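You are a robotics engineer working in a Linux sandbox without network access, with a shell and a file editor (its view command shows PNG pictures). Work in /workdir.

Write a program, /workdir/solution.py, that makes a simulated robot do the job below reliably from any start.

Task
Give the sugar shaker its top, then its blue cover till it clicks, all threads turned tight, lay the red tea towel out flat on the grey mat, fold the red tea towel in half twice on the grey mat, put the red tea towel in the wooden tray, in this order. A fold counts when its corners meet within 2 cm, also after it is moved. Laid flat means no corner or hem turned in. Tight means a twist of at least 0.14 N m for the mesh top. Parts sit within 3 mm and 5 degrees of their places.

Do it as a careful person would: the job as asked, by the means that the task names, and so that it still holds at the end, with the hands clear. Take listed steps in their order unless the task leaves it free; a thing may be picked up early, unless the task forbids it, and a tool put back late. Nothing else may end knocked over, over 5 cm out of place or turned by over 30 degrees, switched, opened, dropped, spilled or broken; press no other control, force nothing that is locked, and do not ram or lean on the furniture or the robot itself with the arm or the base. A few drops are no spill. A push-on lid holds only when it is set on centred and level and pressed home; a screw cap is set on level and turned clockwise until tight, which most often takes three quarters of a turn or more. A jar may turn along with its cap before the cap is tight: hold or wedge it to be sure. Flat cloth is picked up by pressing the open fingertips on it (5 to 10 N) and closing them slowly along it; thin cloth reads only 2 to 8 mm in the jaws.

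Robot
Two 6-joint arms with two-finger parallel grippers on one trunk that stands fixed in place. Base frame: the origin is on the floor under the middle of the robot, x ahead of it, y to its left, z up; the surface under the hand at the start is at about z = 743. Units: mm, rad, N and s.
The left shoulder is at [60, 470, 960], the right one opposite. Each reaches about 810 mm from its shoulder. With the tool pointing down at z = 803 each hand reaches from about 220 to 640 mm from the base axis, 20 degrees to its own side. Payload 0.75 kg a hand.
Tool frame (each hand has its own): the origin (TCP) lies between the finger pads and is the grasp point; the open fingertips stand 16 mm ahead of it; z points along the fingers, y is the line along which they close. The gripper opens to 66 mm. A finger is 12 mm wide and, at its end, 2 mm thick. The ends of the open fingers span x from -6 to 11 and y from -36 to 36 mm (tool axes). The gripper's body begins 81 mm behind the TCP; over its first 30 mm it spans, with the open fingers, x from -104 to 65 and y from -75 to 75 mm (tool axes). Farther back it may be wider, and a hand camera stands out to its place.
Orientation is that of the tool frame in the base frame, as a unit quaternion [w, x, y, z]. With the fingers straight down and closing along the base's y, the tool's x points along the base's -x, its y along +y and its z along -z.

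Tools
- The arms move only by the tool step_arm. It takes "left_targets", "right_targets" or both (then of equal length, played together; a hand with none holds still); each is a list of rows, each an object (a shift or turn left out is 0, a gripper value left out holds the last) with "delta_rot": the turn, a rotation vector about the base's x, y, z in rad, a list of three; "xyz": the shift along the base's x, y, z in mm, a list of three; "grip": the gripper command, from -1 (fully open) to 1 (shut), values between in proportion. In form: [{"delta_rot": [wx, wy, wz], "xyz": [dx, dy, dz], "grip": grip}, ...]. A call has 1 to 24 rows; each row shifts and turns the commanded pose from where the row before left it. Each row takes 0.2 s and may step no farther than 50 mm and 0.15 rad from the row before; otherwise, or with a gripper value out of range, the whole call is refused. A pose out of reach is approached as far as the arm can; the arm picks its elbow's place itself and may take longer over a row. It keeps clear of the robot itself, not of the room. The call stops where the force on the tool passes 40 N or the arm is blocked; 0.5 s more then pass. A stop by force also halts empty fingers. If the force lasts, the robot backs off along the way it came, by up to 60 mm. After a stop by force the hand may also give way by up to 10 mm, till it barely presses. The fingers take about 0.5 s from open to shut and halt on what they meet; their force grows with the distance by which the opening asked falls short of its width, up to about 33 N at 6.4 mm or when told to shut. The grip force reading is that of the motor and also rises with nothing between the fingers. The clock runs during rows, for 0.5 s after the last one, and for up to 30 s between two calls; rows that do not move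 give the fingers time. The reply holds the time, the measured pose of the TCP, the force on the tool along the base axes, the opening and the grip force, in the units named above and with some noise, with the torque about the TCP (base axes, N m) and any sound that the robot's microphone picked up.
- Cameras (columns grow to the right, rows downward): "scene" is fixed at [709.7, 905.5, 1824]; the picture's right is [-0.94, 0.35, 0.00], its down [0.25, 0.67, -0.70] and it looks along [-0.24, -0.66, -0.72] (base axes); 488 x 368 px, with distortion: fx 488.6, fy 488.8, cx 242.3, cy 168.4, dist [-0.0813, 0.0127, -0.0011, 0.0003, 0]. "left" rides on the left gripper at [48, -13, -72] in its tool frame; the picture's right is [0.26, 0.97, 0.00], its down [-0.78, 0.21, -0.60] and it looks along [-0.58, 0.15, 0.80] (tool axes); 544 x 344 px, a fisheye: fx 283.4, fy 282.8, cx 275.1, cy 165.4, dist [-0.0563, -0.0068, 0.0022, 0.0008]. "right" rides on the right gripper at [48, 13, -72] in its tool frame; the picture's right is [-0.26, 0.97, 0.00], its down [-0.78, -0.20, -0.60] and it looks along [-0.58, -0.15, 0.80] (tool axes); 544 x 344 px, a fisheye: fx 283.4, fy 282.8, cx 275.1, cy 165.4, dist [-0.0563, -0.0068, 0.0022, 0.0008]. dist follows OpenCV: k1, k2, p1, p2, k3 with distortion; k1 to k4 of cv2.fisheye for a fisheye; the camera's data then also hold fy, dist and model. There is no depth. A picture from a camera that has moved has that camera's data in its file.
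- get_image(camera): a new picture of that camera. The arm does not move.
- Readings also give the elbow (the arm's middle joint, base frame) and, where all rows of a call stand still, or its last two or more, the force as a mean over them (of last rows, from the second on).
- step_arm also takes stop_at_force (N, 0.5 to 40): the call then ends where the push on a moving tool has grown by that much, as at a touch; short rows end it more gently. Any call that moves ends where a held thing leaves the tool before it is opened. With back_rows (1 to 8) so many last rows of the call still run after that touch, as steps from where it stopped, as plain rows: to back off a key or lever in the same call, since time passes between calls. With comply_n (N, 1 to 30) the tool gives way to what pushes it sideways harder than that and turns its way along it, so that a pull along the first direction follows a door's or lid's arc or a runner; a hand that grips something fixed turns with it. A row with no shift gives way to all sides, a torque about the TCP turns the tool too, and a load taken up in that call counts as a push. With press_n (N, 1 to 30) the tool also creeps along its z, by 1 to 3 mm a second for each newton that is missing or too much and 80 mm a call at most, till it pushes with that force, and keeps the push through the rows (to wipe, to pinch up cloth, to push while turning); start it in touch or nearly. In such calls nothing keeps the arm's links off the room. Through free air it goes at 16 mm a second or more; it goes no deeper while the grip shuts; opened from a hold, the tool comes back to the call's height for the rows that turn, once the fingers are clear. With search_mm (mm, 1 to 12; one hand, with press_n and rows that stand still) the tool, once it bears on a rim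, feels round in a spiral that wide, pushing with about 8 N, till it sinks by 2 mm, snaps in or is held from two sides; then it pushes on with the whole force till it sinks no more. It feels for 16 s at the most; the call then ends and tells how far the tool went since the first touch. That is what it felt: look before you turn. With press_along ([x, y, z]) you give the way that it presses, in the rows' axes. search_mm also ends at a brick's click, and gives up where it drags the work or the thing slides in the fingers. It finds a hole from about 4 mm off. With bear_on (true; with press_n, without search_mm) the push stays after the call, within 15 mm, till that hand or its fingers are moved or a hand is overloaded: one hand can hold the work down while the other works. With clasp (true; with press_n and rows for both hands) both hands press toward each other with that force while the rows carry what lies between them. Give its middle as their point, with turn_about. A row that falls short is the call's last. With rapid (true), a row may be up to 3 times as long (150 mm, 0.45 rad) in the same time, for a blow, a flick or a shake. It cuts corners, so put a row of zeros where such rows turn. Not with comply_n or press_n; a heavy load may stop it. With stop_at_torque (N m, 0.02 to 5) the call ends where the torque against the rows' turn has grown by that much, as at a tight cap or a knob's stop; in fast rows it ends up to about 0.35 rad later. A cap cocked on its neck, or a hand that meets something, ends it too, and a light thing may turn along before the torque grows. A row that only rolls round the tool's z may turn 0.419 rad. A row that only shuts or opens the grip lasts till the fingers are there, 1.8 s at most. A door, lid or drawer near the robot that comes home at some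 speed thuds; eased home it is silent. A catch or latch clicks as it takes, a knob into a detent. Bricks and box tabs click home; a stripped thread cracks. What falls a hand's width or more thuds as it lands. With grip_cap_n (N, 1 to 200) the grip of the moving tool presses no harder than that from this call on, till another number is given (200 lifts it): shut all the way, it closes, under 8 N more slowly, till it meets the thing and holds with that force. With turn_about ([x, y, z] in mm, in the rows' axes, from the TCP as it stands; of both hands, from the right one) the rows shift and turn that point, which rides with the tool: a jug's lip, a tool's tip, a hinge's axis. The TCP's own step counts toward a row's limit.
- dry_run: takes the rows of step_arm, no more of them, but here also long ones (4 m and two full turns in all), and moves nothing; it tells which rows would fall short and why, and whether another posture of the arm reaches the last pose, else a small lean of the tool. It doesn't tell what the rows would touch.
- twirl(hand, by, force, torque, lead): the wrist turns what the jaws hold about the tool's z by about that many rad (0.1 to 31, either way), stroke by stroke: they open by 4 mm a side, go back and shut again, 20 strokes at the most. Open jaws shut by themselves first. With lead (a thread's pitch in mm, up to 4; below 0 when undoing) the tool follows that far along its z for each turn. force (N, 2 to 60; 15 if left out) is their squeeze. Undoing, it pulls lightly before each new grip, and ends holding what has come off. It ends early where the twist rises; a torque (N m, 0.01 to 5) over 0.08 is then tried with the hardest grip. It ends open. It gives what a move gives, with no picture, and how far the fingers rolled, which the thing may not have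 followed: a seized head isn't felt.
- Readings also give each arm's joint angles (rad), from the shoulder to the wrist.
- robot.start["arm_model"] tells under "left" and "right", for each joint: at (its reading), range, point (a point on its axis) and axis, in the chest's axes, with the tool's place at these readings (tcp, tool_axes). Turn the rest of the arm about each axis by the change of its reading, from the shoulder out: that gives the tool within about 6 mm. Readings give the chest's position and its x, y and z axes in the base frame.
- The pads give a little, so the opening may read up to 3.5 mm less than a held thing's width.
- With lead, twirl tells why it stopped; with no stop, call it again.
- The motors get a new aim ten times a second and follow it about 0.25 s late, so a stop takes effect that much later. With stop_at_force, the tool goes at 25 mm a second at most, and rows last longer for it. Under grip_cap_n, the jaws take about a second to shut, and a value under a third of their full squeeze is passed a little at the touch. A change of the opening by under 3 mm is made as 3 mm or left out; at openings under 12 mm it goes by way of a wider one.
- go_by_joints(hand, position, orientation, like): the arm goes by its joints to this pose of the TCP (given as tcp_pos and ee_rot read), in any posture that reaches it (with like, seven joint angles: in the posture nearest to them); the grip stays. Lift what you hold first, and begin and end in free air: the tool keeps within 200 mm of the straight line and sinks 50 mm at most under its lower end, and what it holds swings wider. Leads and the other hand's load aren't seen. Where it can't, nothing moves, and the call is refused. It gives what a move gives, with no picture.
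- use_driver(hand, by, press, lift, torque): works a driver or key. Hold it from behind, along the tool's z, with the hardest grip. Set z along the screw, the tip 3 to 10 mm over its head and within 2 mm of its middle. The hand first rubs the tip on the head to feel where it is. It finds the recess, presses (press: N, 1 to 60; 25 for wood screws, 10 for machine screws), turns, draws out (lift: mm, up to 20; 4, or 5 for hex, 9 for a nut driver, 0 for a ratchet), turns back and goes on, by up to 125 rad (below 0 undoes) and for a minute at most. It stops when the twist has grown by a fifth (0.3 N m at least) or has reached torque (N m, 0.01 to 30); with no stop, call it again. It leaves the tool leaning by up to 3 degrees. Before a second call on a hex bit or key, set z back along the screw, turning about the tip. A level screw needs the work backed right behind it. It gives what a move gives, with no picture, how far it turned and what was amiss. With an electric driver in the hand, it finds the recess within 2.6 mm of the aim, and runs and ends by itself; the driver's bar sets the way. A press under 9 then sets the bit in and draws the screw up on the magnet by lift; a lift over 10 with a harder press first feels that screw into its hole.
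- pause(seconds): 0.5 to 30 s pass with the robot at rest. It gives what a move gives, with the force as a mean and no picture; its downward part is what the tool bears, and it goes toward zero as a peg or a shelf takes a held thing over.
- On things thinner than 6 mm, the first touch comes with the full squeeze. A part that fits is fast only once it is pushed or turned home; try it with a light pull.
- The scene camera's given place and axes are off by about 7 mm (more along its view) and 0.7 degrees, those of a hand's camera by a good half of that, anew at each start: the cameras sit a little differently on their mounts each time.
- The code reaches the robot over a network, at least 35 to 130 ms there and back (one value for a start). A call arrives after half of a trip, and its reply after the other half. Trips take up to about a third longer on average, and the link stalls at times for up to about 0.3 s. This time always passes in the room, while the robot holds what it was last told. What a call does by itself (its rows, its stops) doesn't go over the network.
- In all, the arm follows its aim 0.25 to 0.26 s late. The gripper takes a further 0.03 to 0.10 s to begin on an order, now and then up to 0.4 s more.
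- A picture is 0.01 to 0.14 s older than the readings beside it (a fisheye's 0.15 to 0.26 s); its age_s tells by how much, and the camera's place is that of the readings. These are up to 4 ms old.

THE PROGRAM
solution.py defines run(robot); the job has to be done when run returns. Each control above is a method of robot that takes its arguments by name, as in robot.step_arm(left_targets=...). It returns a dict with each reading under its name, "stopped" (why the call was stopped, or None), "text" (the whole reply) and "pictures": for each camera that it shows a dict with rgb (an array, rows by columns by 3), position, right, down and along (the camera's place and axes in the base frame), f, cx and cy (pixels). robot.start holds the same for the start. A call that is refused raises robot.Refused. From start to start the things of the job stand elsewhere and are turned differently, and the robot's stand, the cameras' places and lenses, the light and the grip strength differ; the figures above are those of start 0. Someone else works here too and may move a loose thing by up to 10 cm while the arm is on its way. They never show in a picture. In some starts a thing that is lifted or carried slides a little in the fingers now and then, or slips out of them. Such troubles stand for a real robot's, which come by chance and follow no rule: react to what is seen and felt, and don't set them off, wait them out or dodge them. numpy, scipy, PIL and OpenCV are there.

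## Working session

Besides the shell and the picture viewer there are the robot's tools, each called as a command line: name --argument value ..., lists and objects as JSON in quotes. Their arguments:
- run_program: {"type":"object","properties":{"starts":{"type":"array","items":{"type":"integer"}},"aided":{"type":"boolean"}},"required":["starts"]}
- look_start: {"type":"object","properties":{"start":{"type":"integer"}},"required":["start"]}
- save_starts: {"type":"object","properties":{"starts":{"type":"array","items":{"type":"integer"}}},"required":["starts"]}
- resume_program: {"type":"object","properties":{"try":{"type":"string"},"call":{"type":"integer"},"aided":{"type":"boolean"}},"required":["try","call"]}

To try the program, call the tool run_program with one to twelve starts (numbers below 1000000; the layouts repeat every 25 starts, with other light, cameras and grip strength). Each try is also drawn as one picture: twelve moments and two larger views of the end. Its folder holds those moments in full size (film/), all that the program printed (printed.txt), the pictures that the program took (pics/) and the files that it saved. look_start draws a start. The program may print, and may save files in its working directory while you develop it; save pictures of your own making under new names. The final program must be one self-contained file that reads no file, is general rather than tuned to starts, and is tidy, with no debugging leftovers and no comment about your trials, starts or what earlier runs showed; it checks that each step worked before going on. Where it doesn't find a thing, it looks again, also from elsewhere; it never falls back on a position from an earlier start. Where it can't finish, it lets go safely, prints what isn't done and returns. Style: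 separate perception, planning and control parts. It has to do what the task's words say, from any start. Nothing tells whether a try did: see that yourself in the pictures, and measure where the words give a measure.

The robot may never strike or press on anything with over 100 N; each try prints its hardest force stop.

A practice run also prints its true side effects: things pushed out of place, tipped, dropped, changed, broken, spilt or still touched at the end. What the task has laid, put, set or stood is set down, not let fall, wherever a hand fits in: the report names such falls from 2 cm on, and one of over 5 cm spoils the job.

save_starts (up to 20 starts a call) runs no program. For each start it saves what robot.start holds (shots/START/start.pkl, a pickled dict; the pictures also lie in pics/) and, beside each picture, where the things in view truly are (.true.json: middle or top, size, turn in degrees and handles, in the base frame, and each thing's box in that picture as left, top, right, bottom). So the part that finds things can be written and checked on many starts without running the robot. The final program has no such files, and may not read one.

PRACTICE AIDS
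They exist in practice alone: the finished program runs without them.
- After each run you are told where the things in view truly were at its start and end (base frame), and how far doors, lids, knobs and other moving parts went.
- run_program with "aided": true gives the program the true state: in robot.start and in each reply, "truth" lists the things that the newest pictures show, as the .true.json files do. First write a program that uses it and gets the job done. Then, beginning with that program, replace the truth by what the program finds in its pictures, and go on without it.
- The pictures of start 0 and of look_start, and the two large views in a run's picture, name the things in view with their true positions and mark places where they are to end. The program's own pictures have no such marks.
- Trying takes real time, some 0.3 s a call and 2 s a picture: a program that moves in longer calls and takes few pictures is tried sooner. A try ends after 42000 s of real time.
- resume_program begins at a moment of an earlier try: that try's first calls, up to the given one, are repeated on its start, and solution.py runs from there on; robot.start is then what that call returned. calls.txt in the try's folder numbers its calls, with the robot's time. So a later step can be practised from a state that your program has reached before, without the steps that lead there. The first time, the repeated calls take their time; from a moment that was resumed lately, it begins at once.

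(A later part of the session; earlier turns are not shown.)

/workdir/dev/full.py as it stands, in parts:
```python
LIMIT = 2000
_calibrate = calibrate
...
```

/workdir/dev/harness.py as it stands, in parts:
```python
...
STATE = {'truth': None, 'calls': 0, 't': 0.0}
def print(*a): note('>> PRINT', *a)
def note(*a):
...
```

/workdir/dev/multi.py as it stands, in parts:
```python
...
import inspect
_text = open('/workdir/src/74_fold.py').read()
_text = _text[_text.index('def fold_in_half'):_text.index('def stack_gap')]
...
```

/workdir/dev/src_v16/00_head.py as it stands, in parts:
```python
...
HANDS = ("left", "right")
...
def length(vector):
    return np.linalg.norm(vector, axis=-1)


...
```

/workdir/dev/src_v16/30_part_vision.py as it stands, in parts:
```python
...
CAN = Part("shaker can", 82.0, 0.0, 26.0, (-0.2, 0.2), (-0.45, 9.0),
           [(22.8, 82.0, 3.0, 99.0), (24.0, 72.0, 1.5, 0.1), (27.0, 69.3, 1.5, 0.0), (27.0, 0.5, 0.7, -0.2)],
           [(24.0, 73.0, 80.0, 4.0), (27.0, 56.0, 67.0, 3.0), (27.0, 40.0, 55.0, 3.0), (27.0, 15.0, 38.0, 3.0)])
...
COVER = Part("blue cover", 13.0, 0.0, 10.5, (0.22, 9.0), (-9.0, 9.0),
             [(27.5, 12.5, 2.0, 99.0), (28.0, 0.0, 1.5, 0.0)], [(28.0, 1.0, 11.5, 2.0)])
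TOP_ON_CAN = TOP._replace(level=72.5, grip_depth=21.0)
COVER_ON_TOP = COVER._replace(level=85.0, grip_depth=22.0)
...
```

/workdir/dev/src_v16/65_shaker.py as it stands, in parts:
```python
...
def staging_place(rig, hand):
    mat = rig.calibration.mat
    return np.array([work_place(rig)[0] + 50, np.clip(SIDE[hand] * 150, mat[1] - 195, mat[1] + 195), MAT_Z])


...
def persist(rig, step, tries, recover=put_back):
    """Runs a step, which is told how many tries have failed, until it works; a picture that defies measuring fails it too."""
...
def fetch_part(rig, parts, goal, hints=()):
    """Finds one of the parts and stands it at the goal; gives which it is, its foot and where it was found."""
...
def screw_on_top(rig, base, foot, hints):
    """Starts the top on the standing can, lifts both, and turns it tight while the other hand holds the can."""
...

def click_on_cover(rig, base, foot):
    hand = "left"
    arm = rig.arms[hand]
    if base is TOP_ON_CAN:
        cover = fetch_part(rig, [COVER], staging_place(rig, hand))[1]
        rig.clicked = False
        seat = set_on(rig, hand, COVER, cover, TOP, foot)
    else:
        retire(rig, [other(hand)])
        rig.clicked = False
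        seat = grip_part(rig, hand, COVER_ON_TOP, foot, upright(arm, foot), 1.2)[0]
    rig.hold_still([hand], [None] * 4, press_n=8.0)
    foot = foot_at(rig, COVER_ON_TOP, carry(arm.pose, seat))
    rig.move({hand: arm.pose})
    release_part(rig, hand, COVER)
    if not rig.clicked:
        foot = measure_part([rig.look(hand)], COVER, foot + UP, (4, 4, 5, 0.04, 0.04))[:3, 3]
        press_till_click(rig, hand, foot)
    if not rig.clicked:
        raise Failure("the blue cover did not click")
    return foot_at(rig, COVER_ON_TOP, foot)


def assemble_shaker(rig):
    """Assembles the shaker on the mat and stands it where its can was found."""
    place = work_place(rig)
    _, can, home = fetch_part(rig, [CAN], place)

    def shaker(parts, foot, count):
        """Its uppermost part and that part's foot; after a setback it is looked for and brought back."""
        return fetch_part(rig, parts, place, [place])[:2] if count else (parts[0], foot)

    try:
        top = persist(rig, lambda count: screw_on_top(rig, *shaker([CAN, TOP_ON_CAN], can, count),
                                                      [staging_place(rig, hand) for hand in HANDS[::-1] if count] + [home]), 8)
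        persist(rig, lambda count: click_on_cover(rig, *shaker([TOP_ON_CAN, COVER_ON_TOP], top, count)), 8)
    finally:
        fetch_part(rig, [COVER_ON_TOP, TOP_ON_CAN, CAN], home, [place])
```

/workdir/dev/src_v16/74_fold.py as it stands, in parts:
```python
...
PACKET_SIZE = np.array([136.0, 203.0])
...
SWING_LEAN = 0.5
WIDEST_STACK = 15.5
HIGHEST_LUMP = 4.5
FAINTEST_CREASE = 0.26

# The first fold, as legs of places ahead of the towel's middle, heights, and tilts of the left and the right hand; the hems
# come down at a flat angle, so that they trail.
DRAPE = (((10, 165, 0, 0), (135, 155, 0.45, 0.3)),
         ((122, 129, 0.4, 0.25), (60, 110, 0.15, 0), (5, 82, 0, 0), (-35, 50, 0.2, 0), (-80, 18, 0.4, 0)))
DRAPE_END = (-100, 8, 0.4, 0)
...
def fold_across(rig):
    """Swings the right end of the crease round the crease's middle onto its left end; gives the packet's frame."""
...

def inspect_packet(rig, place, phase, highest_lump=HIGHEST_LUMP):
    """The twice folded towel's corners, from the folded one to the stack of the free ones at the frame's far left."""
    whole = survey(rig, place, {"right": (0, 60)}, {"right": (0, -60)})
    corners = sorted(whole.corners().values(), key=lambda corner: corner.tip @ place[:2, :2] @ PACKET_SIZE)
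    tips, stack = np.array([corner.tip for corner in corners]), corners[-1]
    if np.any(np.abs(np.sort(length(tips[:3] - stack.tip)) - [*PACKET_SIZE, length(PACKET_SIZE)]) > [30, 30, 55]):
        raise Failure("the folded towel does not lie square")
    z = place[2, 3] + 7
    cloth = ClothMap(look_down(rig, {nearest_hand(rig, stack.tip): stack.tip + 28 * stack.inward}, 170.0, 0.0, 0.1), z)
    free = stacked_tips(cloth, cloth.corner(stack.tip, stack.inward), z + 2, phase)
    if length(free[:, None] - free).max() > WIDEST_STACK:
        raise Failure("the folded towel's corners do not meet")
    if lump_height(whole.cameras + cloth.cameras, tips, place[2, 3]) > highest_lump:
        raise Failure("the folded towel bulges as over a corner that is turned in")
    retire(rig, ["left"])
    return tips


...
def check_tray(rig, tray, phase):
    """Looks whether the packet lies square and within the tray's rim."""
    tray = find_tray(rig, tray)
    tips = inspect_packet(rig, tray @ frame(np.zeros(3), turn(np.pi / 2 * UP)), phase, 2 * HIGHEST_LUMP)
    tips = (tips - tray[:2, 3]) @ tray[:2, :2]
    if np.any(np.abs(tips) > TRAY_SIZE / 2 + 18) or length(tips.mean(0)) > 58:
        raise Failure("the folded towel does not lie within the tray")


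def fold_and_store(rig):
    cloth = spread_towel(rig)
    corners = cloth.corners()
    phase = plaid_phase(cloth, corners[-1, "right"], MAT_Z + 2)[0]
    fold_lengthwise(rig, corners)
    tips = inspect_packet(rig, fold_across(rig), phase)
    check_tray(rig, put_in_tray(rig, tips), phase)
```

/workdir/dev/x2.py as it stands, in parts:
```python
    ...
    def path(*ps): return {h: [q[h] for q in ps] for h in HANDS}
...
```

```bash
cd /workdir/dev && python3 - <<'E'
import pickle,numpy as np
R=pickle.load(open('insp.pkl','rb'))
for tray in (False,True):
    print('TRAY' if tray else 'MAT')
    for r in sorted([r for r in R if r[2]==tray],key=lambda r:r[3]):
        if tray or r[4]<17 and r[5]<6: print(r[0][:3],r[0][9:],r[1],f"true {r[3]:.0f} gap {r[4]:.1f} lump {r[5]:.1f} sh {r[6]:.3f}",r[7].round().astype(int).tolist(),r[8])
E
```

```text
MAT
084 217 34 true 6 gap 6.4 lump 1.9 sh 0.275 [143, 153, 206, 208, 248, 261] 762.0
076 202 187 true 6 gap 2.1 lump 0.8 sh 0.265 [142, 154, 198, 203, 241, 257] 765.0
076 209 87 true 6 gap 6.4 lump 3.7 sh 0.281 [142, 157, 202, 216, 247, 266] 764.0
085 235 34 true 7 gap 9.6 lump 0.4 sh 0.278 [142, 153, 208, 211, 246, 265] 761.0
066 175 35 true 7 gap 6.4 lump 3.4 sh 0.278 [145, 155, 201, 209, 247, 261] 760.0
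069 186 38 true 7 gap 5.4 lump 3.0 sh 0.276 [145, 150, 209, 210, 250, 261] 759.0
085 226 78 true 7 gap 5.4 lump 0.5 sh 0.281 [143, 150, 202, 204, 248, 252] 757.0
084 220 65 true 8 gap 6.4 lump 2.3 sh 0.283 [144, 155, 209, 216, 252, 267] 762.0
076 203 171 true 8 gap 4.9 lump 2.6 sh 0.271 [137, 144, 199, 200, 236, 252] 763.0
066 185 34 true 8 gap 9.8 lump 0.6 sh 0.273 [141, 150, 204, 207, 248, 255] 760.0
069 194 33 true 8 gap 8.7 lump 0.8 sh 0.286 [140, 147, 212, 223, 253, 267] 762.0
066 181 52 true 8 gap 9.6 lump 0.9 sh 0.281 [146, 151, 207, 209, 250, 261] 758.0
084 221 42 true 9 gap 5.4 lump 2.0 sh 0.284 [143, 154, 208, 217, 253, 265] 758.0
069 192 37 true 9 gap 4.2 lump 4.0 sh 0.278 [143, 155, 203, 210, 245, 263] 762.0
076 210 143 true 9 gap 5.4 lump 1.1 sh 0.277 [142, 154, 204, 207, 249, 257] 761.0
085 228 102 true 9 gap 4.2 lump 3.9 sh 0.276 [148, 155, 205, 209, 248, 265] 763.0
084 215 76 true 10 gap 11.3 lump 1.6 sh 0.279 [139, 147, 207, 208, 248, 256] 759.0
085 225 55 true 10 gap 10.2 lump 2.2 sh 0.285 [143, 150, 207, 217, 252, 264] 761.0
065 168 123 true 10 gap 2.1 lump 2.0 sh 0.287 [147, 149, 210, 212, 256, 261] 758.0
084 216 30 true 11 gap 4.2 lump 3.1 sh 0.274 [139, 156, 207, 208, 246, 261] 762.0
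085 227 76 true 11 gap 9.6 lump 0.6 sh 0.277 [136, 152, 204, 212, 246, 260] 759.0
065 173 75 true 11 gap 9.6 lump 1.9 sh 0.281 [144, 144, 202, 208, 249, 252] 761.0
066 177 34 true 11 gap 10.6 lump 0.9 sh 0.277 [143, 153, 204, 213, 250, 261] 761.0
085 229 66 true 11 gap 10.8 lump 3.8 sh 0.281 [145, 152, 206, 211, 250, 262] 759.0
065 165 75 true 11 gap 13.8 lump 1.1 sh 0.282 [144, 144, 208, 212, 251, 259] 761.0
065 169 77 true 12 gap 4.2 lump 1.4 sh 0.284 [145, 157, 205, 207, 251, 259] 761.0
076 208 113 true 12 gap 8.5 lump 1.5 sh 0.277 [142, 152, 211, 212, 251, 263] 760.0
066 180 49 true 12 gap 12.5 lump 5.5 sh 0.274 [136, 153, 193, 210, 241, 254] 767.0
076 213 90 true 12 gap 13.8 lump 1.3 sh 0.278 [139, 154, 210, 213, 251, 263] 762.0
084 223 50 true 12 gap 2.6 lump 0.9 sh 0.284 [142, 154, 207, 212, 252, 260] 760.0
076 206 95 true 12 gap 13.8 lump 0.9 sh 0.280 [143, 149, 210, 211, 252, 259] 759.0
085 234 34 true 12 gap 4.5 lump 0.4 sh 0.285 [146, 155, 205, 213, 251, 264] 767.0
066 179 34 true 13 gap 11.7 lump 0.2 sh 0.274 [139, 153, 206, 209, 244, 262] 763.0
084 222 56 true 13 gap 14.8 lump 0.3 sh 0.276 [137, 156, 205, 210, 246, 261] 764.0
066 183 74 true 13 gap 12.9 lump 2.4 sh 0.278 [146, 149, 208, 209, 253, 258] 760.0
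065 170 74 true 13 gap 9.6 lump 0.7 sh 0.288 [145, 150, 206, 211, 252, 258] 758.0
084 218 36 true 13 gap 17.0 lump 0.7 sh 0.281 [143, 149, 209, 216, 250, 265] 763.0
085 231 49 true 13 gap 15.7 lump 0.3 sh 0.276 [138, 150, 205, 210, 247, 258] 761.0
069 191 44 true 13 gap 12.9 lump 0.5 sh 0.275 [140, 152, 206, 209, 245, 262] 763.0
085 230 74 true 13 gap 9.6 lump 1.0 sh 0.275 [137, 153, 203, 208, 243, 259] 765.0
069 187 30 true 13 gap 2.9 lump 2.5 sh 0.285 [145, 152, 208, 210, 255, 257] 759.0
076 211 99 true 14 gap 13.3 lump 3.1 sh 0.276 [133, 154, 211, 211, 246, 264] 762.0
084 224 38 true 14 gap 7.5 lump 1.7 sh 0.285 [147, 160, 208, 209, 258, 260] 764.0
076 212 97 true 14 gap 2.1 lump 2.2 sh 0.283 [147, 157, 205, 206, 254, 257] 764.0
084 215 39 true 16 gap 14.6 lump 1.9 sh 0.277 [135, 152, 205, 210, 245, 258] 762.0
084 214 32 true 16 gap 16.7 lump 4.2 sh 0.276 [143, 154, 202, 209, 243, 263] 764.0
066 178 34 true 16 gap 10.6 lump 0.9 sh 0.275 [139, 156, 205, 208, 246, 262] 764.0
084 219 38 true 17 gap 13.2 lump 5.8 sh 0.276 [143, 158, 194, 210, 243, 260] 766.0
085 233 98 true 17 gap 14.8 lump 0.6 sh 0.275 [137, 154, 203, 210, 242, 262] 766.0
069 201 30 true 18 gap 11.1 lump 0.8 sh 0.278 [141, 149, 205, 205, 248, 254] 762.0
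076 209 167 true 19 gap 15.0 lump 1.4 sh 0.281 [144, 155, 213, 214, 257, 265] 761.0
066 176 32 true 23 gap 5.4 lump 1.7 sh 0.275 [139, 147, 207, 210, 248, 258] 762.0
066 183 30 true 24 gap 16.5 lump 1.2 sh 0.275 [136, 150, 213, 214, 250, 264] 770.0
085 263 38 true 25 gap 11.7 lump 0.8 sh 0.284 [145, 152, 210, 211, 252, 263] 759.0
065 167 93 true 25 gap 16.8 lump 5.1 sh 0.281 [142, 153, 203, 205, 244, 258] 766.0
066 174 34 true 27 gap 5.4 lump 1.9 sh 0.278 [144, 149, 208, 211, 253, 258] 758.0
065 103 77 true 34 gap 5.4 lump 1.8 sh 0.284 [143, 152, 200, 214, 247, 260] 761.0
TRAY
085 226 89 true 6 gap 4.2 lump 0.6 sh 0.268 [142, 144, 195, 196, 234, 250] 762.0
069 189 39 true 6 gap 5.9 lump 2.6 sh 0.271 [132, 134, 211, 218, 247, 258] 766.0
084 223 61 true 6 gap 2.2 lump 1.3 sh 0.264 [133, 142, 199, 205, 241, 248] 772.0
085 235 45 true 6 gap 2.1 lump 1.3 sh 0.271 [134, 134, 205, 216, 240, 258] 775.0
076 210 152 true 7 gap 3.3 lump 1.9 sh 0.265 [138, 152, 182, 203, 223, 257] 762.0
084 221 51 true 8 gap 8.2 lump 1.2 sh 0.270 [131, 144, 197, 209, 241, 248] 762.0
065 169 86 true 8 gap 2.2 lump 2.2 sh 0.268 [139, 142, 203, 210, 243, 255] 766.0
084 217 43 true 8 gap 4.5 lump 0.8 sh 0.262 [103, 144, 202, 231, 244, 253] 782.0
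076 206 104 true 9 gap 7.5 lump 2.3 sh 0.269 [125, 142, 209, 216, 250, 252] 773.0
066 185 43 true 9 gap 7.6 lump 1.3 sh 0.269 [144, 144, 194, 212, 238, 258] 760.0
076 202 196 true 9 gap 4.3 lump 0.7 sh 0.272 [135, 139, 208, 221, 252, 257] 778.0
069 187 39 true 10 gap 10.0 lump 1.3 sh 0.268 [131, 142, 191, 206, 234, 247] 758.0
085 227 87 true 10 gap 4.2 lump 0.5 sh 0.265 [132, 138, 191, 211, 238, 246] 778.0
085 225 64 true 10 gap 7.1 lump 1.5 sh 0.272 [112, 135, 200, 229, 241, 253] 783.0
069 192 46 true 10 gap 5.9 lump 3.6 sh 0.271 [131, 147, 208, 213, 250, 254] 761.0
076 212 106 true 10 gap 6.2 lump 2.0 sh 0.261 [129, 144, 204, 214, 249, 249] 781.0
069 186 47 true 10 gap 5.7 lump 1.3 sh 0.274 [140, 142, 208, 209, 251, 252] 760.0
065 170 85 true 10 gap 11.7 lump 1.1 sh 0.269 [131, 141, 206, 209, 246, 251] 760.0
066 174 43 true 10 gap 6.4 lump 1.3 sh 0.266 [141, 143, 191, 192, 226, 250] 763.0
085 229 75 true 10 gap 3.6 lump 2.0 sh 0.266 [132, 134, 192, 217, 237, 251] 765.0
066 180 58 true 11 gap 6.6 lump 4.5 sh 0.277 [133, 156, 190, 210, 235, 257] 762.0
084 222 65 true 11 gap 9.3 lump 0.8 sh 0.277 [134, 140, 216, 219, 255, 259] 764.0
066 177 43 true 11 gap 9.6 lump 2.9 sh 0.272 [136, 144, 206, 212, 246, 257] 760.0
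085 230 83 true 11 gap 6.2 lump 1.1 sh 0.272 [141, 144, 205, 207, 242, 259] 767.0
084 220 74 true 11 gap 6.2 lump 1.3 sh 0.268 [126, 134, 212, 220, 248, 255] 767.0
076 208 122 true 12 gap 9.9 lump 2.7 sh 0.269 [137, 142, 203, 210, 242, 255] 773.0
066 175 44 true 12 gap 10.6 lump 0.8 sh 0.281 [145, 150, 209, 217, 254, 264] 774.0
084 224 49 true 12 gap 4.2 lump 1.1 sh 0.258 [97, 144, 202, 239, 247, 252] 781.0
076 213 99 true 12 gap 10.6 lump 1.8 sh 0.261 [132, 137, 206, 211, 241, 255] 761.0
065 165 84 true 12 gap 6.6 lump 1.0 sh 0.270 [139, 143, 203, 207, 246, 251] 770.0
085 234 43 true 13 gap 9.9 lump 0.6 sh 0.262 [122, 140, 192, 211, 231, 248] 762.0
069 194 42 true 13 gap 9.5 lump 1.2 sh 0.270 [141, 142, 184, 203, 230, 248] 763.0
065 168 132 true 14 gap 12.5 lump 3.3 sh 0.267 [126, 131, 203, 214, 237, 252] 771.0
085 231 58 true 14 gap 11.6 lump 1.6 sh 0.272 [125, 145, 207, 222, 243, 262] 782.0
085 233 107 true 15 gap 17.0 lump 1.2 sh 0.274 [119, 143, 209, 212, 239, 256] 769.0
066 178 43 true 15 gap 12.9 lump 1.8 sh 0.274 [137, 141, 211, 213, 252, 255] 773.0
065 173 86 true 15 gap 12.0 lump 0.3 sh 0.274 [140, 141, 198, 208, 243, 250] 770.0
066 181 61 true 17 gap 14.3 lump 1.1 sh 0.276 [111, 140, 206, 215, 235, 254] 769.0
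066 183 39 true 18 gap 17.1 lump 2.4 sh 0.275 [141, 145, 211, 216, 255, 259] 768.0
076 209 176 true 18 gap 18.1 lump 2.1 sh 0.279 [128, 136, 211, 221, 248, 258] 761.0
065 166 134 true 19 gap 17.9 lump 1.2 sh 0.270 [144, 145, 181, 212, 225, 260] 768.0
065 163 93 true 21 gap 17.9 lump 0.9 sh 0.264 [130, 136, 188, 207, 230, 245] 772.0
069 191 53 true 21 gap 20.3 lump 1.2 sh 0.280 [127, 144, 197, 208, 234, 253] 772.0
066 179 43 true 21 gap 19.0 lump 0.5 sh 0.282 [132, 151, 205, 210, 251, 252] 772.0
065 167 102 true 22 gap 18.4 lump 6.8 sh 0.272 [124, 126, 209, 225, 246, 255] 768.0
085 263 47 true 22 gap 8.9 lump 2.3 sh 0.281 [134, 143, 208, 215, 252, 254] 769.0
069 201 39 true 22 gap 19.2 lump 0.7 sh 0.274 [144, 152, 200, 204, 239, 261] 768.0
065 172 77 true 24 gap 22.3 lump 1.4 sh 0.271 [138, 139, 198, 210, 245, 248] 762.0
065 171 91 true 28 gap 23.2 lump 1.1 sh 0.277 [140, 142, 199, 202, 228, 261] 777.0
066 176 41 true 29 gap 14.3 lump 1.2 sh 0.268 [130, 147, 188, 199, 228, 248] 770.0
065 103 86 true 36 gap 24.8 lump 2.2 sh 0.268 [116, 140, 205, 216, 243, 249] 773.0
```

```bash
cd /workdir && python3 - <<'E'
import sys; sys.path.insert(0,'dev'); from ed import sub
f='src/74_fold.py'
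sub(f,'''WIDEST_STACK = 15.5
HIGHEST_LUMP = 4.5
FAINTEST_CREASE = 0.26
''','''FAINTEST_CREASE = 0.26

# What a packet may show at the most: the distance between its free corners and the height of a lump near them.
Limits = collections.namedtuple("Limits", "gap lump")
ON_MAT, IN_TRAY = Limits(15.5, 4.5), Limits(12.5, 6.0)
''')
sub(f,'def inspect_packet(rig, place, phase, highest_lump=HIGHEST_LUMP):','def inspect_packet(rig, place, phase, limits):')
sub(f,'''    if np.any(np.abs(np.sort(length(tips[:3] - stack.tip)) - [*PACKET_SIZE, length(PACKET_SIZE)]) > [30, 30, 55]):
''','''    spans = sorted(length(one - two) for one, two in itertools.combinations(tips, 2))
    if whole.share > 0.31 or np.abs(spans - np.repeat([*PACKET_SIZE, length(PACKET_SIZE)], 2)).max() > 35:
''')
sub(f,'.max() > WIDEST_STACK:','.max() > limits.gap:')
sub(f,'> highest_lump:','> limits.lump:')
sub(f,'phase, 2 * HIGHEST_LUMP)','phase, IN_TRAY)')
sub(f,'inspect_packet(rig, fold_across(rig), phase)','inspect_packet(rig, fold_across(rig), phase, ON_MAT)')
f='src/65_shaker.py'
E
grep -n "hints" src/65_shaker.py; sed -i 's/^LIMIT = 2000/LIMIT = 2200/' dev/full.py; ls runs/070_start1000; cat runs/070_start1000/printed.txt
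```

```text
35:def search_targets(rig, parts, hints):
36:    """Where to look for a part: the hints, what the scene camera suggests, then the rest of the table."""
37:    yield from hints
46:def find_part(rig, parts, hints):
49:    for target in search_targets(rig, parts, hints):
275:def fetch_part(rig, parts, goal, hints=()):
277:    found, hints = [], list(hints)
281:            hints[:0] = [arm.position for arm in rig.arms.values() if abs(arm.position[1]) < 560] + found[-1:]
282:        part, foot = find_part(rig, parts, hints)
381:def screw_on_top(rig, base, foot, hints):
386:        seat = set_on(rig, hand, TOP, fetch_part(rig, [TOP], staging, hints)[1], CAN, foot, WOUND_BACK)
cal.pkl
calls.txt
film
film.png
looks.pkl
pics
printed.txt
solution.py
Setback: the towel did not open
Setback: the towel did not come to lie flat
Setback: the folded towel's corners do not meet
```

```bash
cd /workdir && python3 - <<'E'
import sys; sys.path.insert(0,'dev'); from ed import sub
f='src/65_shaker.py'
sub(f,'def click_on_cover(rig, base, foot):','def click_on_cover(rig, base, foot, hints):')
sub(f,'cover = fetch_part(rig, [COVER], staging_place(rig, hand))[1]','cover = fetch_part(rig, [COVER], staging_place(rig, hand), hints)[1]')
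sub(f,'''        top = persist(rig, lambda count: screw_on_top(rig, *shaker([CAN, TOP_ON_CAN], can, count),
                                                      [staging_place(rig, hand) for hand in HANDS[::-1] if count] + [home]), 8)
        persist(rig, lambda count: click_on_cover(rig, *shaker([TOP_ON_CAN, COVER_ON_TOP], top, count)), 8)
''','''        top = persist(rig, lambda count: screw_on_top(rig, *shaker([CAN, TOP_ON_CAN], can, count), staged(count)[::-1] + [home]), 8)
        persist(rig, lambda count: click_on_cover(rig, *shaker([TOP_ON_CAN, COVER_ON_TOP], top, count), staged(count)), 8)
''')
sub(f,'''        return fetch_part(rig, parts, place, [place])[:2] if count else (parts[0], foot)

''','''        return fetch_part(rig, parts, place, [place])[:2] if count else (parts[0], foot)

    def staged(count):
        """Where a setback may have left a loose part."""
        return [staging_place(rig, hand) for hand in HANDS] if count else []

''')
E
dev/build.sh hooks hooks2 full
```

```text
UNDEFINED run experiment
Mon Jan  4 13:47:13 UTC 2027
```

run_program --starts '[350,351,352,353,354,355,356,357,358,359,362,363]' --aided true

```text
start 350: the program ran to its end; ended at 614 s after 398 calls; force stops 0; side effects: none; picture: runs/125_start350/film.png
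truly, at the start (base frame, mm): shaker can middle [610.0, -385.0, 781.0], turned -101.0 degrees; mesh top middle [704.0, -457.0, 750.0], turned -82.0 degrees; blue cover middle [725.0, 241.0, 746.0], turned -55.0 degrees; red tea towel middle [428.0, 341.0, 762.0], its own corners [[390.0, 315.0, 742.0], [424.0, 227.0, 741.0], [496.0, 242.0, 770.0], [512.0, 443.0, 741.0]], 26% lying open; grey mat top [443.0, -60.0, 743.0], turned -90.0 degrees; linen tray top [399.0, -454.0, 745.0], turned -86.0 degrees; tea towel middle [68.0, 948.0, 913.0], its own corners [[-46.0, 781.0, 911.0], [-41.0, 783.0, 913.0], [-42.0, 790.0, 914.0], [-42.0, 794.0, 916.0]], 26% lying open; wooden tray middle [399.0, -454.0, 752.0], turned -86.0 degrees
truly, at the end (base frame, mm): shaker can middle [608.0, -383.0, 781.0], turned -105.0 degrees; mesh top middle [608.0, -383.0, 822.0], turned 102.0 degrees; blue cover middle [608.0, -383.0, 831.0], turned -103.0 degrees; red tea towel middle [405.0, -456.0, 749.0], its own corners [[305.0, -391.0, 749.0], [311.0, -386.0, 752.0], [313.0, -381.0, 746.0], [312.0, -381.0, 748.0]], 26% lying open; grey mat top [443.0, -60.0, 743.0], turned -90.0 degrees; linen tray top [401.0, -455.0, 745.0], turned -86.0 degrees; wooden tray middle [401.0, -455.0, 752.0], turned -86.0 degrees; tea towel middle [68.0, 948.0, 913.0], its own corners [[-46.0, 781.0, 911.0], [-41.0, 783.0, 913.0], [-42.0, 790.0, 914.0], [-42.0, 794.0, 916.0]], 26% lying open

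start 351: the program ran to its end; ended at 2201 s after 1338 calls; force stops 0; side effects: none; picture: runs/125_start351/film.png
truly, at the start (base frame, mm): shaker can middle [684.0, -273.0, 781.0], turned -67.0 degrees; mesh top middle [651.0, -395.0, 750.0], turned -125.0 degrees; blue cover middle [712.0, 242.0, 746.0], turned -71.0 degrees; red tea towel middle [428.0, 441.0, 762.0], its own corners [[390.0, 415.0, 742.0], [424.0, 327.0, 741.0], [496.0, 342.0, 770.0], [512.0, 543.0, 741.0]], 26% lying open; grey mat top [443.0, 40.0, 743.0], turned -90.0 degrees; linen tray top [411.0, -356.0, 745.0], turned -89.0 degrees; tea towel middle [68.0, 1048.0, 913.0], its own corners [[-46.0, 881.0, 911.0], [-41.0, 883.0, 913.0], [-42.0, 890.0, 914.0], [-42.0, 894.0, 916.0]], 26% lying open; wooden tray middle [411.0, -356.0, 752.0], turned -89.0 degrees
truly, at the end (base frame, mm): shaker can middle [683.0, -272.0, 781.0], turned -131.0 degrees; mesh top middle [683.0, -272.0, 822.0], turned 97.0 degrees; blue cover middle [683.0, -272.0, 832.0], turned -114.0 degrees; red tea towel middle [408.0, -354.0, 750.0], its own corners [[318.0, -275.0, 747.0], [316.0, -273.0, 750.0], [318.0, -289.0, 752.0], [322.0, -284.0, 753.0]], 26% lying open; grey mat top [443.0, 40.0, 743.0], turned -90.0 degrees; linen tray top [413.0, -357.0, 745.0], turned -89.0 degrees; wooden tray middle [413.0, -357.0, 752.0], turned -89.0 degrees
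EXC KeyboardInterrupt('time')

start 352: the program ran to its end; ended at 1853 s after 1097 calls; force stops 0; side effects: none; picture: runs/125_start352/film.png
truly, at the start (base frame, mm): shaker can middle [715.0, -313.0, 781.0], turned -80.0 degrees; mesh top middle [632.0, -449.0, 750.0], turned -73.0 degrees; blue cover middle [704.0, 203.0, 746.0], turned -128.0 degrees; red tea towel middle [428.0, 341.0, 762.0], its own corners [[390.0, 316.0, 742.0], [424.0, 228.0, 741.0], [496.0, 242.0, 770.0], [512.0, 443.0, 741.0]], 26% lying open; grey mat top [443.0, -60.0, 743.0], turned -90.0 degrees; linen tray top [414.0, -475.0, 745.0], turned -89.0 degrees; wooden tray middle [414.0, -475.0, 752.0], turned -89.0 degrees; tea towel middle [68.0, 948.0, 913.0], its own corners [[-46.0, 781.0, 911.0], [-41.0, 783.0, 913.0], [-42.0, 790.0, 914.0], [-42.0, 794.0, 916.0]], 26% lying open
truly, at the end (base frame, mm): shaker can middle [716.0, -316.0, 781.0], turned -91.0 degrees; mesh top middle [716.0, -316.0, 822.0], turned 107.0 degrees; blue cover middle [716.0, -316.0, 831.0], turned -174.0 degrees; red tea towel middle [423.0, -482.0, 750.0], its own corners [[324.0, -415.0, 749.0], [335.0, -413.0, 750.0], [331.0, -410.0, 746.0], [330.0, -408.0, 747.0]], 26% lying open; grey mat top [443.0, -60.0, 743.0], turned -90.0 degrees; linen tray top [415.0, -476.0, 745.0], turned -89.0 degrees; wooden tray middle [415.0, -476.0, 752.0], turned -89.0 degrees

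start 353: the program ran to its end; ended at 1228 s after 765 calls; force stops 0; side effects: none; picture: runs/125_start353/film.png
truly, at the start (base frame, mm): shaker can middle [628.0, -388.0, 781.0], turned -90.0 degrees; mesh top middle [660.0, -479.0, 750.0], turned -121.0 degrees; blue cover middle [702.0, 242.0, 746.0], turned -70.0 degrees; red tea towel middle [428.0, 341.0, 762.0], its own corners [[390.0, 316.0, 742.0], [424.0, 228.0, 741.0], [496.0, 242.0, 770.0], [512.0, 443.0, 741.0]], 26% lying open; grey mat top [443.0, -60.0, 743.0], turned -90.0 degrees; linen tray top [422.0, -446.0, 745.0], turned -89.0 degrees; tea towel middle [68.0, 948.0, 913.0], its own corners [[-46.0, 781.0, 911.0], [-41.0, 783.0, 913.0], [-42.0, 790.0, 914.0], [-42.0, 794.0, 916.0]], 26% lying open; wooden tray middle [422.0, -446.0, 752.0], turned -89.0 degrees
truly, at the end (base frame, mm): shaker can middle [629.0, -388.0, 781.0], turned -102.0 degrees; mesh top middle [629.0, -388.0, 822.0], turned 59.0 degrees; blue cover middle [629.0, -388.0, 832.0], turned -122.0 degrees; red tea towel middle [424.0, -450.0, 749.0], its own corners [[328.0, -383.0, 750.0], [330.0, -381.0, 750.0], [333.0, -374.0, 747.0], [331.0, -373.0, 749.0]], 26% lying open; grey mat top [443.0, -60.0, 743.0], turned -90.0 degrees; linen tray top [423.0, -446.0, 745.0], turned -89.0 degrees; wooden tray middle [423.0, -446.0, 752.0], turned -89.0 degrees

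start 354: the program ran to its end; ended at 713 s after 444 calls; force stops 0; side effects: none; picture: runs/125_start354/film.png
truly, at the start (base frame, mm): shaker can middle [657.0, -384.0, 781.0], turned -100.0 degrees; mesh top middle [618.0, -460.0, 750.0], turned -96.0 degrees; blue cover middle [580.0, 264.0, 746.0], turned -94.0 degrees; red tea towel middle [428.0, 341.0, 762.0], its own corners [[390.0, 315.0, 742.0], [424.0, 227.0, 741.0], [496.0, 242.0, 770.0], [512.0, 443.0, 741.0]], 26% lying open; grey mat top [443.0, -60.0, 743.0], turned -90.0 degrees; linen tray top [414.0, -473.0, 745.0], turned -92.0 degrees; wooden tray middle [414.0, -473.0, 752.0], turned -92.0 degrees
truly, at the end (base frame, mm): shaker can middle [658.0, -385.0, 781.0], turned -115.0 degrees; mesh top middle [658.0, -385.0, 822.0], turned 77.0 degrees; blue cover middle [658.0, -385.0, 832.0], turned 171.0 degrees; red tea towel middle [418.0, -482.0, 751.0], its own corners [[340.0, -402.0, 752.0], [337.0, -401.0, 749.0], [337.0, -400.0, 748.0], [336.0, -397.0, 746.0]], 24% lying open; grey mat top [443.0, -60.0, 743.0], turned -90.0 degrees; linen tray top [414.0, -473.0, 745.0], turned -92.0 degrees; wooden tray middle [414.0, -473.0, 752.0], turned -92.0 degrees

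start 355: the program ran to its end; ended at 1466 s after 847 calls; force stops 0; side effects: none; picture: runs/125_start355/film.png
truly, at the start (base frame, mm): shaker can middle [658.0, -365.0, 781.0], turned -97.0 degrees; mesh top middle [626.0, -484.0, 750.0], turned -113.0 degrees; blue cover middle [661.0, 194.0, 746.0], turned -85.0 degrees; red tea towel middle [428.0, 341.0, 762.0], its own corners [[390.0, 315.0, 742.0], [424.0, 227.0, 741.0], [496.0, 242.0, 770.0], [512.0, 443.0, 741.0]], 26% lying open; grey mat top [443.0, -60.0, 743.0], turned -90.0 degrees; linen tray top [414.0, -457.0, 745.0], turned -94.0 degrees; wooden tray middle [414.0, -457.0, 752.0], turned -94.0 degrees; tea towel middle [68.0, 948.0, 913.0], its own corners [[-46.0, 781.0, 911.0], [-41.0, 783.0, 913.0], [-42.0, 790.0, 914.0], [-42.0, 794.0, 916.0]], 26% lying open
truly, at the end (base frame, mm): shaker can middle [658.0, -364.0, 781.0], turned -107.0 degrees; mesh top middle [658.0, -364.0, 822.0], turned 69.0 degrees; blue cover middle [658.0, -364.0, 831.0], turned -172.0 degrees; red tea towel middle [427.0, -454.0, 750.0], its own corners [[356.0, -360.0, 754.0], [358.0, -358.0, 753.0], [359.0, -360.0, 747.0], [361.0, -358.0, 746.0]], 26% lying open; grey mat top [443.0, -60.0, 743.0], turned -90.0 degrees; linen tray top [414.0, -457.0, 745.0], turned -94.0 degrees; wooden tray middle [414.0, -457.0, 752.0], turned -94.0 degrees

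start 356: the program ran to its end; ended at 650 s after 403 calls; force stops 0; side effects: none; picture: runs/125_start356/film.png
truly, at the start (base frame, mm): shaker can middle [650.0, -357.0, 781.0], turned -68.0 degrees; mesh top middle [637.0, -458.0, 750.0], turned -71.0 degrees; blue cover middle [563.0, 267.0, 746.0], turned -122.0 degrees; red tea towel middle [428.0, 341.0, 762.0], its own corners [[390.0, 315.0, 742.0], [424.0, 227.0, 741.0], [496.0, 242.0, 770.0], [512.0, 443.0, 741.0]], 26% lying open; grey mat top [443.0, -60.0, 743.0], turned -90.0 degrees; linen tray top [409.0, -456.0, 745.0], turned -93.0 degrees; tea towel middle [68.0, 948.0, 913.0], its own corners [[-46.0, 781.0, 911.0], [-41.0, 783.0, 913.0], [-42.0, 790.0, 914.0], [-42.0, 794.0, 916.0]], 26% lying open
truly, at the end (base frame, mm): shaker can middle [648.0, -355.0, 781.0], turned -91.0 degrees; mesh top middle [648.0, -355.0, 822.0], turned 70.0 degrees; blue cover middle [648.0, -355.0, 831.0], turned 149.0 degrees; red tea towel middle [398.0, -465.0, 750.0], its own corners [[306.0, -399.0, 750.0], [307.0, -398.0, 752.0], [302.0, -393.0, 746.0], [302.0, -393.0, 748.0]], 25% lying open; grey mat top [443.0, -60.0, 743.0], turned -90.0 degrees; linen tray top [410.0, -456.0, 745.0], turned -93.0 degrees; wooden tray middle [410.0, -456.0, 752.0], turned -93.0 degrees

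start 357: the program ran to its end; ended at 2202 s after 1317 calls; force stops 0; side effects: none; picture: runs/125_start357/film.png
truly, at the start (base frame, mm): shaker can middle [717.0, -346.0, 781.0], turned -123.0 degrees; mesh top middle [654.0, -431.0, 750.0], turned -84.0 degrees; blue cover middle [570.0, 299.0, 746.0], turned -76.0 degrees; red tea towel middle [428.0, 341.0, 762.0], its own corners [[390.0, 315.0, 742.0], [424.0, 227.0, 741.0], [496.0, 242.0, 770.0], [512.0, 443.0, 741.0]], 26% lying open; grey mat top [443.0, -60.0, 743.0], turned -90.0 degrees; linen tray top [402.0, -469.0, 745.0], turned -86.0 degrees; wooden tray middle [402.0, -469.0, 752.0], turned -86.0 degrees
truly, at the end (base frame, mm): shaker can middle [712.0, -347.0, 781.0], turned -151.0 degrees; mesh top middle [712.0, -347.0, 822.0], turned -13.0 degrees; blue cover middle [712.0, -347.0, 832.0], turned -168.0 degrees; red tea towel middle [393.0, -472.0, 750.0], its own corners [[295.0, -415.0, 752.0], [299.0, -414.0, 753.0], [290.0, -402.0, 746.0], [289.0, -404.0, 748.0]], 28% lying open; grey mat top [443.0, -60.0, 743.0], turned -90.0 degrees; linen tray top [402.0, -469.0, 745.0], turned -86.0 degrees; wooden tray middle [402.0, -469.0, 752.0], turned -86.0 degrees
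EXC KeyboardInterrupt('time')

start 358: the program ran to its end; ended at 553 s after 368 calls; force stops 0; side effects: none; picture: runs/125_start358/film.png
truly, at the start (base frame, mm): shaker can middle [701.0, -293.0, 781.0], turned -64.0 degrees; mesh top middle [611.0, -383.0, 750.0], turned -90.0 degrees; blue cover middle [599.0, 270.0, 746.0], turned -71.0 degrees; red tea towel middle [428.0, 341.0, 762.0], its own corners [[390.0, 316.0, 742.0], [424.0, 228.0, 741.0], [496.0, 242.0, 770.0], [512.0, 443.0, 741.0]], 26% lying open; grey mat top [443.0, -60.0, 743.0], turned -90.0 degrees; linen tray top [403.0, -449.0, 745.0], turned -90.0 degrees; tea towel middle [68.0, 948.0, 913.0], its own corners [[-46.0, 781.0, 911.0], [-41.0, 783.0, 913.0], [-42.0, 790.0, 914.0], [-42.0, 794.0, 916.0]], 26% lying open; wooden tray middle [403.0, -449.0, 752.0], turned -90.0 degrees
truly, at the end (base frame, mm): shaker can middle [700.0, -290.0, 781.0], turned -80.0 degrees; mesh top middle [700.0, -290.0, 822.0], turned 80.0 degrees; blue cover middle [700.0, -290.0, 831.0], turned -158.0 degrees; red tea towel middle [401.0, -453.0, 749.0], its own corners [[308.0, -382.0, 750.0], [309.0, -378.0, 750.0], [309.0, -380.0, 746.0], [312.0, -378.0, 747.0]], 25% lying open; grey mat top [443.0, -60.0, 743.0], turned -90.0 degrees; linen tray top [404.0, -450.0, 745.0], turned -90.0 degrees; wooden tray middle [404.0, -450.0, 752.0], turned -90.0 degrees

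start 359: the program ran to its end; ended at 1105 s after 687 calls; force stops 0; side effects: none; picture: runs/125_start359/film.png
truly, at the start (base frame, mm): shaker can middle [617.0, -393.0, 781.0], turned -74.0 degrees; mesh top middle [700.0, -420.0, 750.0], turned -77.0 degrees; blue cover middle [665.0, 281.0, 746.0], turned -110.0 degrees; red tea towel middle [428.0, 341.0, 762.0], its own corners [[390.0, 315.0, 742.0], [424.0, 227.0, 741.0], [496.0, 242.0, 770.0], [512.0, 443.0, 741.0]], 26% lying open; grey mat top [443.0, -60.0, 743.0], turned -90.0 degrees; linen tray top [403.0, -433.0, 745.0], turned -90.0 degrees; tea towel middle [68.0, 948.0, 913.0], its own corners [[-46.0, 781.0, 911.0], [-41.0, 783.0, 913.0], [-42.0, 790.0, 914.0], [-42.0, 794.0, 916.0]], 26% lying open; wooden tray middle [403.0, -433.0, 752.0], turned -90.0 degrees
truly, at the end (base frame, mm): shaker can middle [614.0, -396.0, 781.0], turned -97.0 degrees; mesh top middle [614.0, -396.0, 822.0], turned 88.0 degrees; blue cover middle [614.0, -396.0, 832.0], turned 145.0 degrees; red tea towel middle [407.0, -430.0, 749.0], its own corners [[324.0, -350.0, 746.0], [322.0, -349.0, 749.0], [324.0, -349.0, 750.0], [325.0, -349.0, 752.0]], 26% lying open; grey mat top [443.0, -60.0, 743.0], turned -90.0 degrees; linen tray top [403.0, -433.0, 745.0], turned -90.0 degrees; wooden tray middle [403.0, -433.0, 752.0], turned -90.0 degrees

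start 362: the program ran to its end; ended at 783 s after 540 calls; force stops 0; side effects: none; picture: runs/125_start362/film.png
truly, at the start (base frame, mm): shaker can middle [699.0, -238.0, 781.0], turned -120.0 degrees; mesh top middle [630.0, -412.0, 750.0], turned -67.0 degrees; blue cover middle [736.0, 317.0, 746.0], turned -56.0 degrees; red tea towel middle [428.0, 441.0, 762.0], its own corners [[390.0, 416.0, 742.0], [424.0, 328.0, 741.0], [496.0, 342.0, 770.0], [512.0, 543.0, 741.0]], 26% lying open; grey mat top [443.0, 40.0, 743.0], turned -90.0 degrees; linen tray top [407.0, -376.0, 745.0], turned -85.0 degrees; wooden tray middle [407.0, -376.0, 752.0], turned -85.0 degrees; tea towel middle [68.0, 1048.0, 913.0], its own corners [[-46.0, 881.0, 911.0], [-41.0, 883.0, 913.0], [-43.0, 890.0, 914.0], [-42.0, 894.0, 916.0]], 26% lying open
truly, at the end (base frame, mm): shaker can middle [324.0, -6.0, 784.0], turned -159.0 degrees; mesh top middle [324.0, -6.0, 825.0], turned 120.0 degrees; blue cover middle [804.0, 362.0, 746.0], turned -56.0 degrees; red tea towel middle [428.0, 441.0, 762.0], its own corners [[390.0, 416.0, 742.0], [424.0, 328.0, 741.0], [496.0, 342.0, 770.0], [512.0, 543.0, 741.0]], 26% lying open; grey mat top [443.0, 40.0, 743.0], turned -90.0 degrees; linen tray top [407.0, -376.0, 745.0], turned -85.0 degrees; wooden tray middle [407.0, -376.0, 752.0], turned -85.0 degrees

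start 363: the program ran to its end; ended at 2204 s after 1300 calls; force stops 1, the hardest at 40 N; side effects: red towel is still touched; picture: runs/125_start363/film.png
truly, at the start (base frame, mm): shaker can middle [654.0, -431.0, 781.0], turned -89.0 degrees; mesh top middle [773.0, -417.0, 750.0], turned -102.0 degrees; blue cover middle [660.0, 257.0, 746.0], turned -61.0 degrees; red tea towel middle [478.0, 291.0, 762.0], its own corners [[440.0, 266.0, 742.0], [474.0, 178.0, 741.0], [546.0, 192.0, 770.0], [562.0, 393.0, 741.0]], 26% lying open; grey mat top [493.0, -110.0, 743.0], turned -90.0 degrees; linen tray top [463.0, -532.0, 745.0], turned -91.0 degrees; tea towel middle [118.0, 898.0, 913.0], its own corners [[4.0, 731.0, 911.0], [9.0, 733.0, 913.0], [8.0, 740.0, 914.0], [8.0, 744.0, 916.0]], 26% lying open; wooden tray middle [463.0, -532.0, 752.0], turned -91.0 degrees
truly, at the end (base frame, mm): shaker can middle [656.0, -431.0, 781.0], turned -82.0 degrees; mesh top middle [656.0, -431.0, 822.0], turned 50.0 degrees; blue cover middle [656.0, -431.0, 832.0], turned -106.0 degrees; red tea towel middle [384.0, 2.0, 1068.0], its own corners [[399.0, 172.0, 987.0], [357.0, 123.0, 1038.0], [391.0, -177.0, 1121.0], [383.0, -141.0, 1168.0]], 18% lying open; grey mat top [493.0, -110.0, 743.0], turned -90.0 degrees; linen tray top [465.0, -533.0, 745.0], turned -91.0 degrees
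EXC KeyboardInterrupt('time')
```

```bash
cd /workdir; for r in runs/125_*; do echo "== $r"; grep "PRINT" $r/log.txt | sed 's/>> PRINT//' | cut -c1-120; done; cd dev; python3 foldstat.py 125 | cut -c1-200
```

```text
== runs/125_start350
[130 193s]  Setback: the blue cover is not where it was
== runs/125_start351
[38 52s]  Setback: the shaker can is not where it was
[116 167s]  Setback: the mesh top did not screw tight
[458 717s]  Setback: the folded towel's corners do not meet
[592 946s]  Setback: the folded towel's corners do not meet
[759 1238s]  Setback: the folded towel's corners do not meet
[1001 1641s]  Setback: the folded towel's corners do not meet
[1152 1894s]  Setback: the folded towel's corners do not meet
[1322 2181s]  Setback: the folded towel's corners do not meet
== runs/125_start352
[465 740s]  Setback: the folded towel bulges as over a corner that is turned in
[679 1120s]  Setback: the folded towel's corners do not meet
[879 1476s]  Setback: the folded towel's corners do not meet
== runs/125_start353
[372 578s]  Setback: the folded towel's corners do not meet
[540 854s]  Setback: the folded towel bulges as over a corner that is turned in
== runs/125_start354
[38 55s]  Setback: the fingers did not get round the shaker can
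== runs/125_start355
[362 589s]  Setback: the folded towel bulges as over a corner that is turned in
[441 734s]  Setback: the towel slipped out of the fingers
[624 1061s]  Setback: the folded towel's corners do not meet
== runs/125_start356
== runs/125_start357
[338 526s]  Setback: the folded towel's corners do not meet
[560 901s]  Setback: the folded towel bulges as over a corner that is turned in
[732 1194s]  Setback: the folded towel's corners do not meet
[826 1349s]  Setback: the towel did not open
[997 1638s]  Setback: the folded towel's corners do not meet
[1145 1898s]  Setback: the folded towel's corners do not meet
== runs/125_start358
== runs/125_start359
[246 356s]  Setback: the towel slipped out of the fingers
[471 744s]  Setback: the first fold did not come out square
== runs/125_start362
[145 219s]  Setback: the blue cover is not where it was
[151 226s]  Setback: the blue cover is out of reach
[159 236s]  Setback: the blue cover is out of reach
[163 241s]  Setback: the blue cover is out of reach
[171 250s]  Setback: the blue cover is out of reach
[171 250s]  Setback: the blue cover is out of reach
[191 282s]  Setback: the blue cover is out of reach
[195 287s]  Setback: the blue cover is out of reach
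[203 297s]  Setback: the blue cover is out of reach
[207 302s]  Setback: the blue cover is out of reach
[215 311s]  Setback: the blue cover is out of reach
[215 311s]  Setback: the blue cover is out of reach
[235 343s]  Setback: the blue cover is out of reach
[239 348s]  Setback: the blue cover is out of reach
[247 358s]  Setback: the blue cover is out of reach
[251 363s]  Setback: the blue cover is out of reach
[259 372s]  Setback: the blue cover is out of reach
[259 372s]  Setback: the blue cover is out of reach
[279 404s]  Setback: the blue cover is out of reach
[283 409s]  Setback: the blue cover is out of reach
[291 419s]  Setback: the blue cover is out of reach
[295 424s]  Setback: the blue cover is out of reach
[303 434s]  Setback: the blue cover is out of reach
[303 434s]  Setback: the blue cover is out of reach
[323 466s]  Setback: the blue cover is out of reach
[327 471s]  Setback: the blue cover is out of reach
[335 480s]  Setback: the blue cover is out of reach
[339 485s]  Setback: the blue cover is out of reach
[347 495s]  Setback: the blue cover is out of reach
[347 495s]  Setback: the blue cover is out of reach
[367 526s]  Setback: the blue cover is out of reach
[375 536s]  Setback: the blue cover is out of reach
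[379 542s]  Setback: the blue cover is out of reach
[387 551s]  Setback: the blue cover is out of reach
[391 556s]  Setback: the blue cover is out of reach
[391 556s]  Setback: the blue cover is out of reach
[411 588s]  Setback: the blue cover is out of reach
[415 593s]  Setback: the blue cover is out of reach
[423 602s]  Setback: the blue cover is out of reach
[427 608s]  Setback: the blue cover is out of reach
[435 617s]  Setback: the blue cover is out of reach
[435 617s]  Setback: the blue cover is out of reach
[455 648s]  Setback: the blue cover is out of reach
[459 654s]  Setback: the blue cover is out of reach
[467 663s]  Setback: the blue cover is out of reach
[471 669s]  Setback: the blue cover is out of reach
[479 678s]  Setback: the blue cover is out of reach
[479 678s]  Setback: the blue cover is out of reach
[487 695s]  Setback: the mesh top is not where it was
[499 716s]  Setback: the mesh top is not where it was
[511 735s]  Setback: the mesh top is not where it was
[523 755s]  Setback: the mesh top is not where it was
[535 775s]  Setback: the mesh top is not where it was
[540 783s]  Stopped: the mesh top is not where it was
[540 783s]  Not done: give the sugar shaker its top and its cover
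[540 783s]  Not done: lay out and fold the red tea towel and put it in the tray
== runs/125_start363
[243 366s]  Setback: the towel slipped out of the fingers
[405 658s]  Setback: the folded towel's corners do not meet
[573 939s]  Setback: the first fold did not come out square
[713 1184s]  Setback: the first fold did not come out square
[927 1556s]  Setback: the folded towel's corners do not meet
[1073 1806s]  Setback: the towel did not open
[1209 2043s]  Setback: the first fold did not come out square
0123 125_352 R[-5,2] L[-3,-1] | [0,2] [-6,-7] [2,-1] s10.8 g14 X t is turned in
0123 125_353 R[-5,0] L[-2,2] | [3,-5] [3,-33] [2,-1] s33.3 g18 X rs do not meet
0123 125_353 R[1,0] L[-4,0] | [-2,-4] [-7,-5] [3,0] s11.2 g7 X t is turned in
0123 125_354 R[-2,3] L[0,2] | [4,-4] [2,-4] [0,0] s7.5 g10 | [4,-5] [1,-4] [1,-3] s8.8 g5 DONE
0123 125_355 R[-2,-2] L[-2,3] | [3,0] [-7,-28] [1,-3] s30.0 g5 X t is turned in
0123 125_355 R[-5,-7] L[-1,-3] | [1,-1] [-2,-31] [1,3] s35.1 g18 X rs do not meet
0123 125_355 R[-2,-17] L[2,-3] | [2,8] [4,3] [0,3] s10.2 g2 | [-5,-2] [-3,0] [-2,-2] s9.6 g6 DONE
1032 125_350 R[-4,-2] L[-1,0] | [0,4] [-8,10] [1,1] s14.1 g13 | [-2,-5] [-8,-10] [-1,0] s13.2 g12 DONE
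1032 125_351 R[-3,-1] L[-2,-3] | [2,-1] [-10,9] [3,3] s15.7 g17 X rs do not meet
1032 125_351 R[-2,1] L[-1,2] | [5,-11] [-4,7] [2,-1] s20.7 g23 X rs do not meet
1032 125_351 R[-5,-5] L[2,-3] | [0,-4] [-13,12] [-1,4] s20.6 g27 X rs do not meet
1032 125_352 R[-3,2] L[-2,2] | [2,-6] [-4,7] [3,-1] s14.9 g26 X rs do not meet
1032 125_352 R[-7,0] L[-3,-1] | [1,-4] [-3,10] [4,2] s14.6 g14 | [4,-3] [-7,-5] [-1,2] s11.2 g11 DONE
1032 125_353 R[-6,-2] L[-2,-3] | [-1,7] [-6,11] [2,3] s12.9 g10 | [-3,-7] [-5,-9] [-2,1] s10.7 g6 DONE
1032 125_356 R[-5,-2] L[-1,-3] | [4,5] [0,5] [1,3] s7.5 g6 | [5,-5] [4,-6] [0,0] s9.3 g5 DONE
1032 125_357 R[-4,2] L[-2,1] | [4,-14] [0,0] [2,-1] s15.1 g17 X rs do not meet
1032 125_357 R[-5,1] L[-2,2] | [5,-8] [1,-1] [1,-1] s9.9 g15 | [15,-8] [11,-10] [1,0] s17.5 g14 X rs do not meet
1032 125_357 R[-6,0] L[2,-2] | [4,-11] [0,0] [-2,3] s15.5 g18 X rs do not meet
1032 125_357 R[-5,-2] L[2,-2] | [4,1] [1,6] [-1,4] s6.8 g10
1032 125_358 R[-2,3] L[-5,3] | [6,-2] [0,2] [4,-3] s7.5 g11 | [0,2] [-1,-2] [3,2] s6.4 g2 DONE
1032 125_363 R[-3,1] L[1,2] | [-8,-2] [-16,9] [-2,-2] s18.6 g18 X rs do not meet
2301 125_359 R[-1,-1] L[-1,1] X ome out square
2301 125_363 R[-1,-10] L[4,-27] X ome out square
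3210 125_351 R[-4,2] L[-2,1] | [4,-17] [2,0] [2,0] s17.9 g20 X rs do not meet
3210 125_351 R[-6,1] L[0,2] | [0,-6] [-20,-45] [0,0] s51.3 g22 X rs do not meet
3210 125_351 R[-2,-4] L[-2,-4] | [1,0] [-6,4] [3,4] s9.2 g7 | [4,-9] [0,-14] [-2,2] s16.2 g13 X rs do not meet
3210 125_352 R[-6,0] L[-2,2] | [2,-23] [1,2] [2,-1] s25.3 g25 X rs do not meet
3210 125_357 R[-5,-3] L[-2,-4] | [3,10] [-11,-18] [2,4] s31.3 g6 X t is turned in
3210 125_357 R[-6,-1] L[4,0] | [-4,-3] [-11,13] [-2,2] s17.6 g20 X rs do not meet
3210 125_359 R[-5,-2] L[-3,-2] | [8,1] [5,-2] [2,4] s9.5 g8 | [1,1] [0,1] [-2,1] s6.2 g5 DONE
3210 125_363 R[-2,0] L[-2,-1] X ome out square
3210 125_363 R[-4,3] L[-3,-1] X ome out square
3210 125_363 R[-4,-2] L[-2,2] | [-3,15] [-5,13] [1,1] s15.4 g4 | [-15,0] [-15,-2] [-1,0] s16.6 g16 X rs do not meet
```

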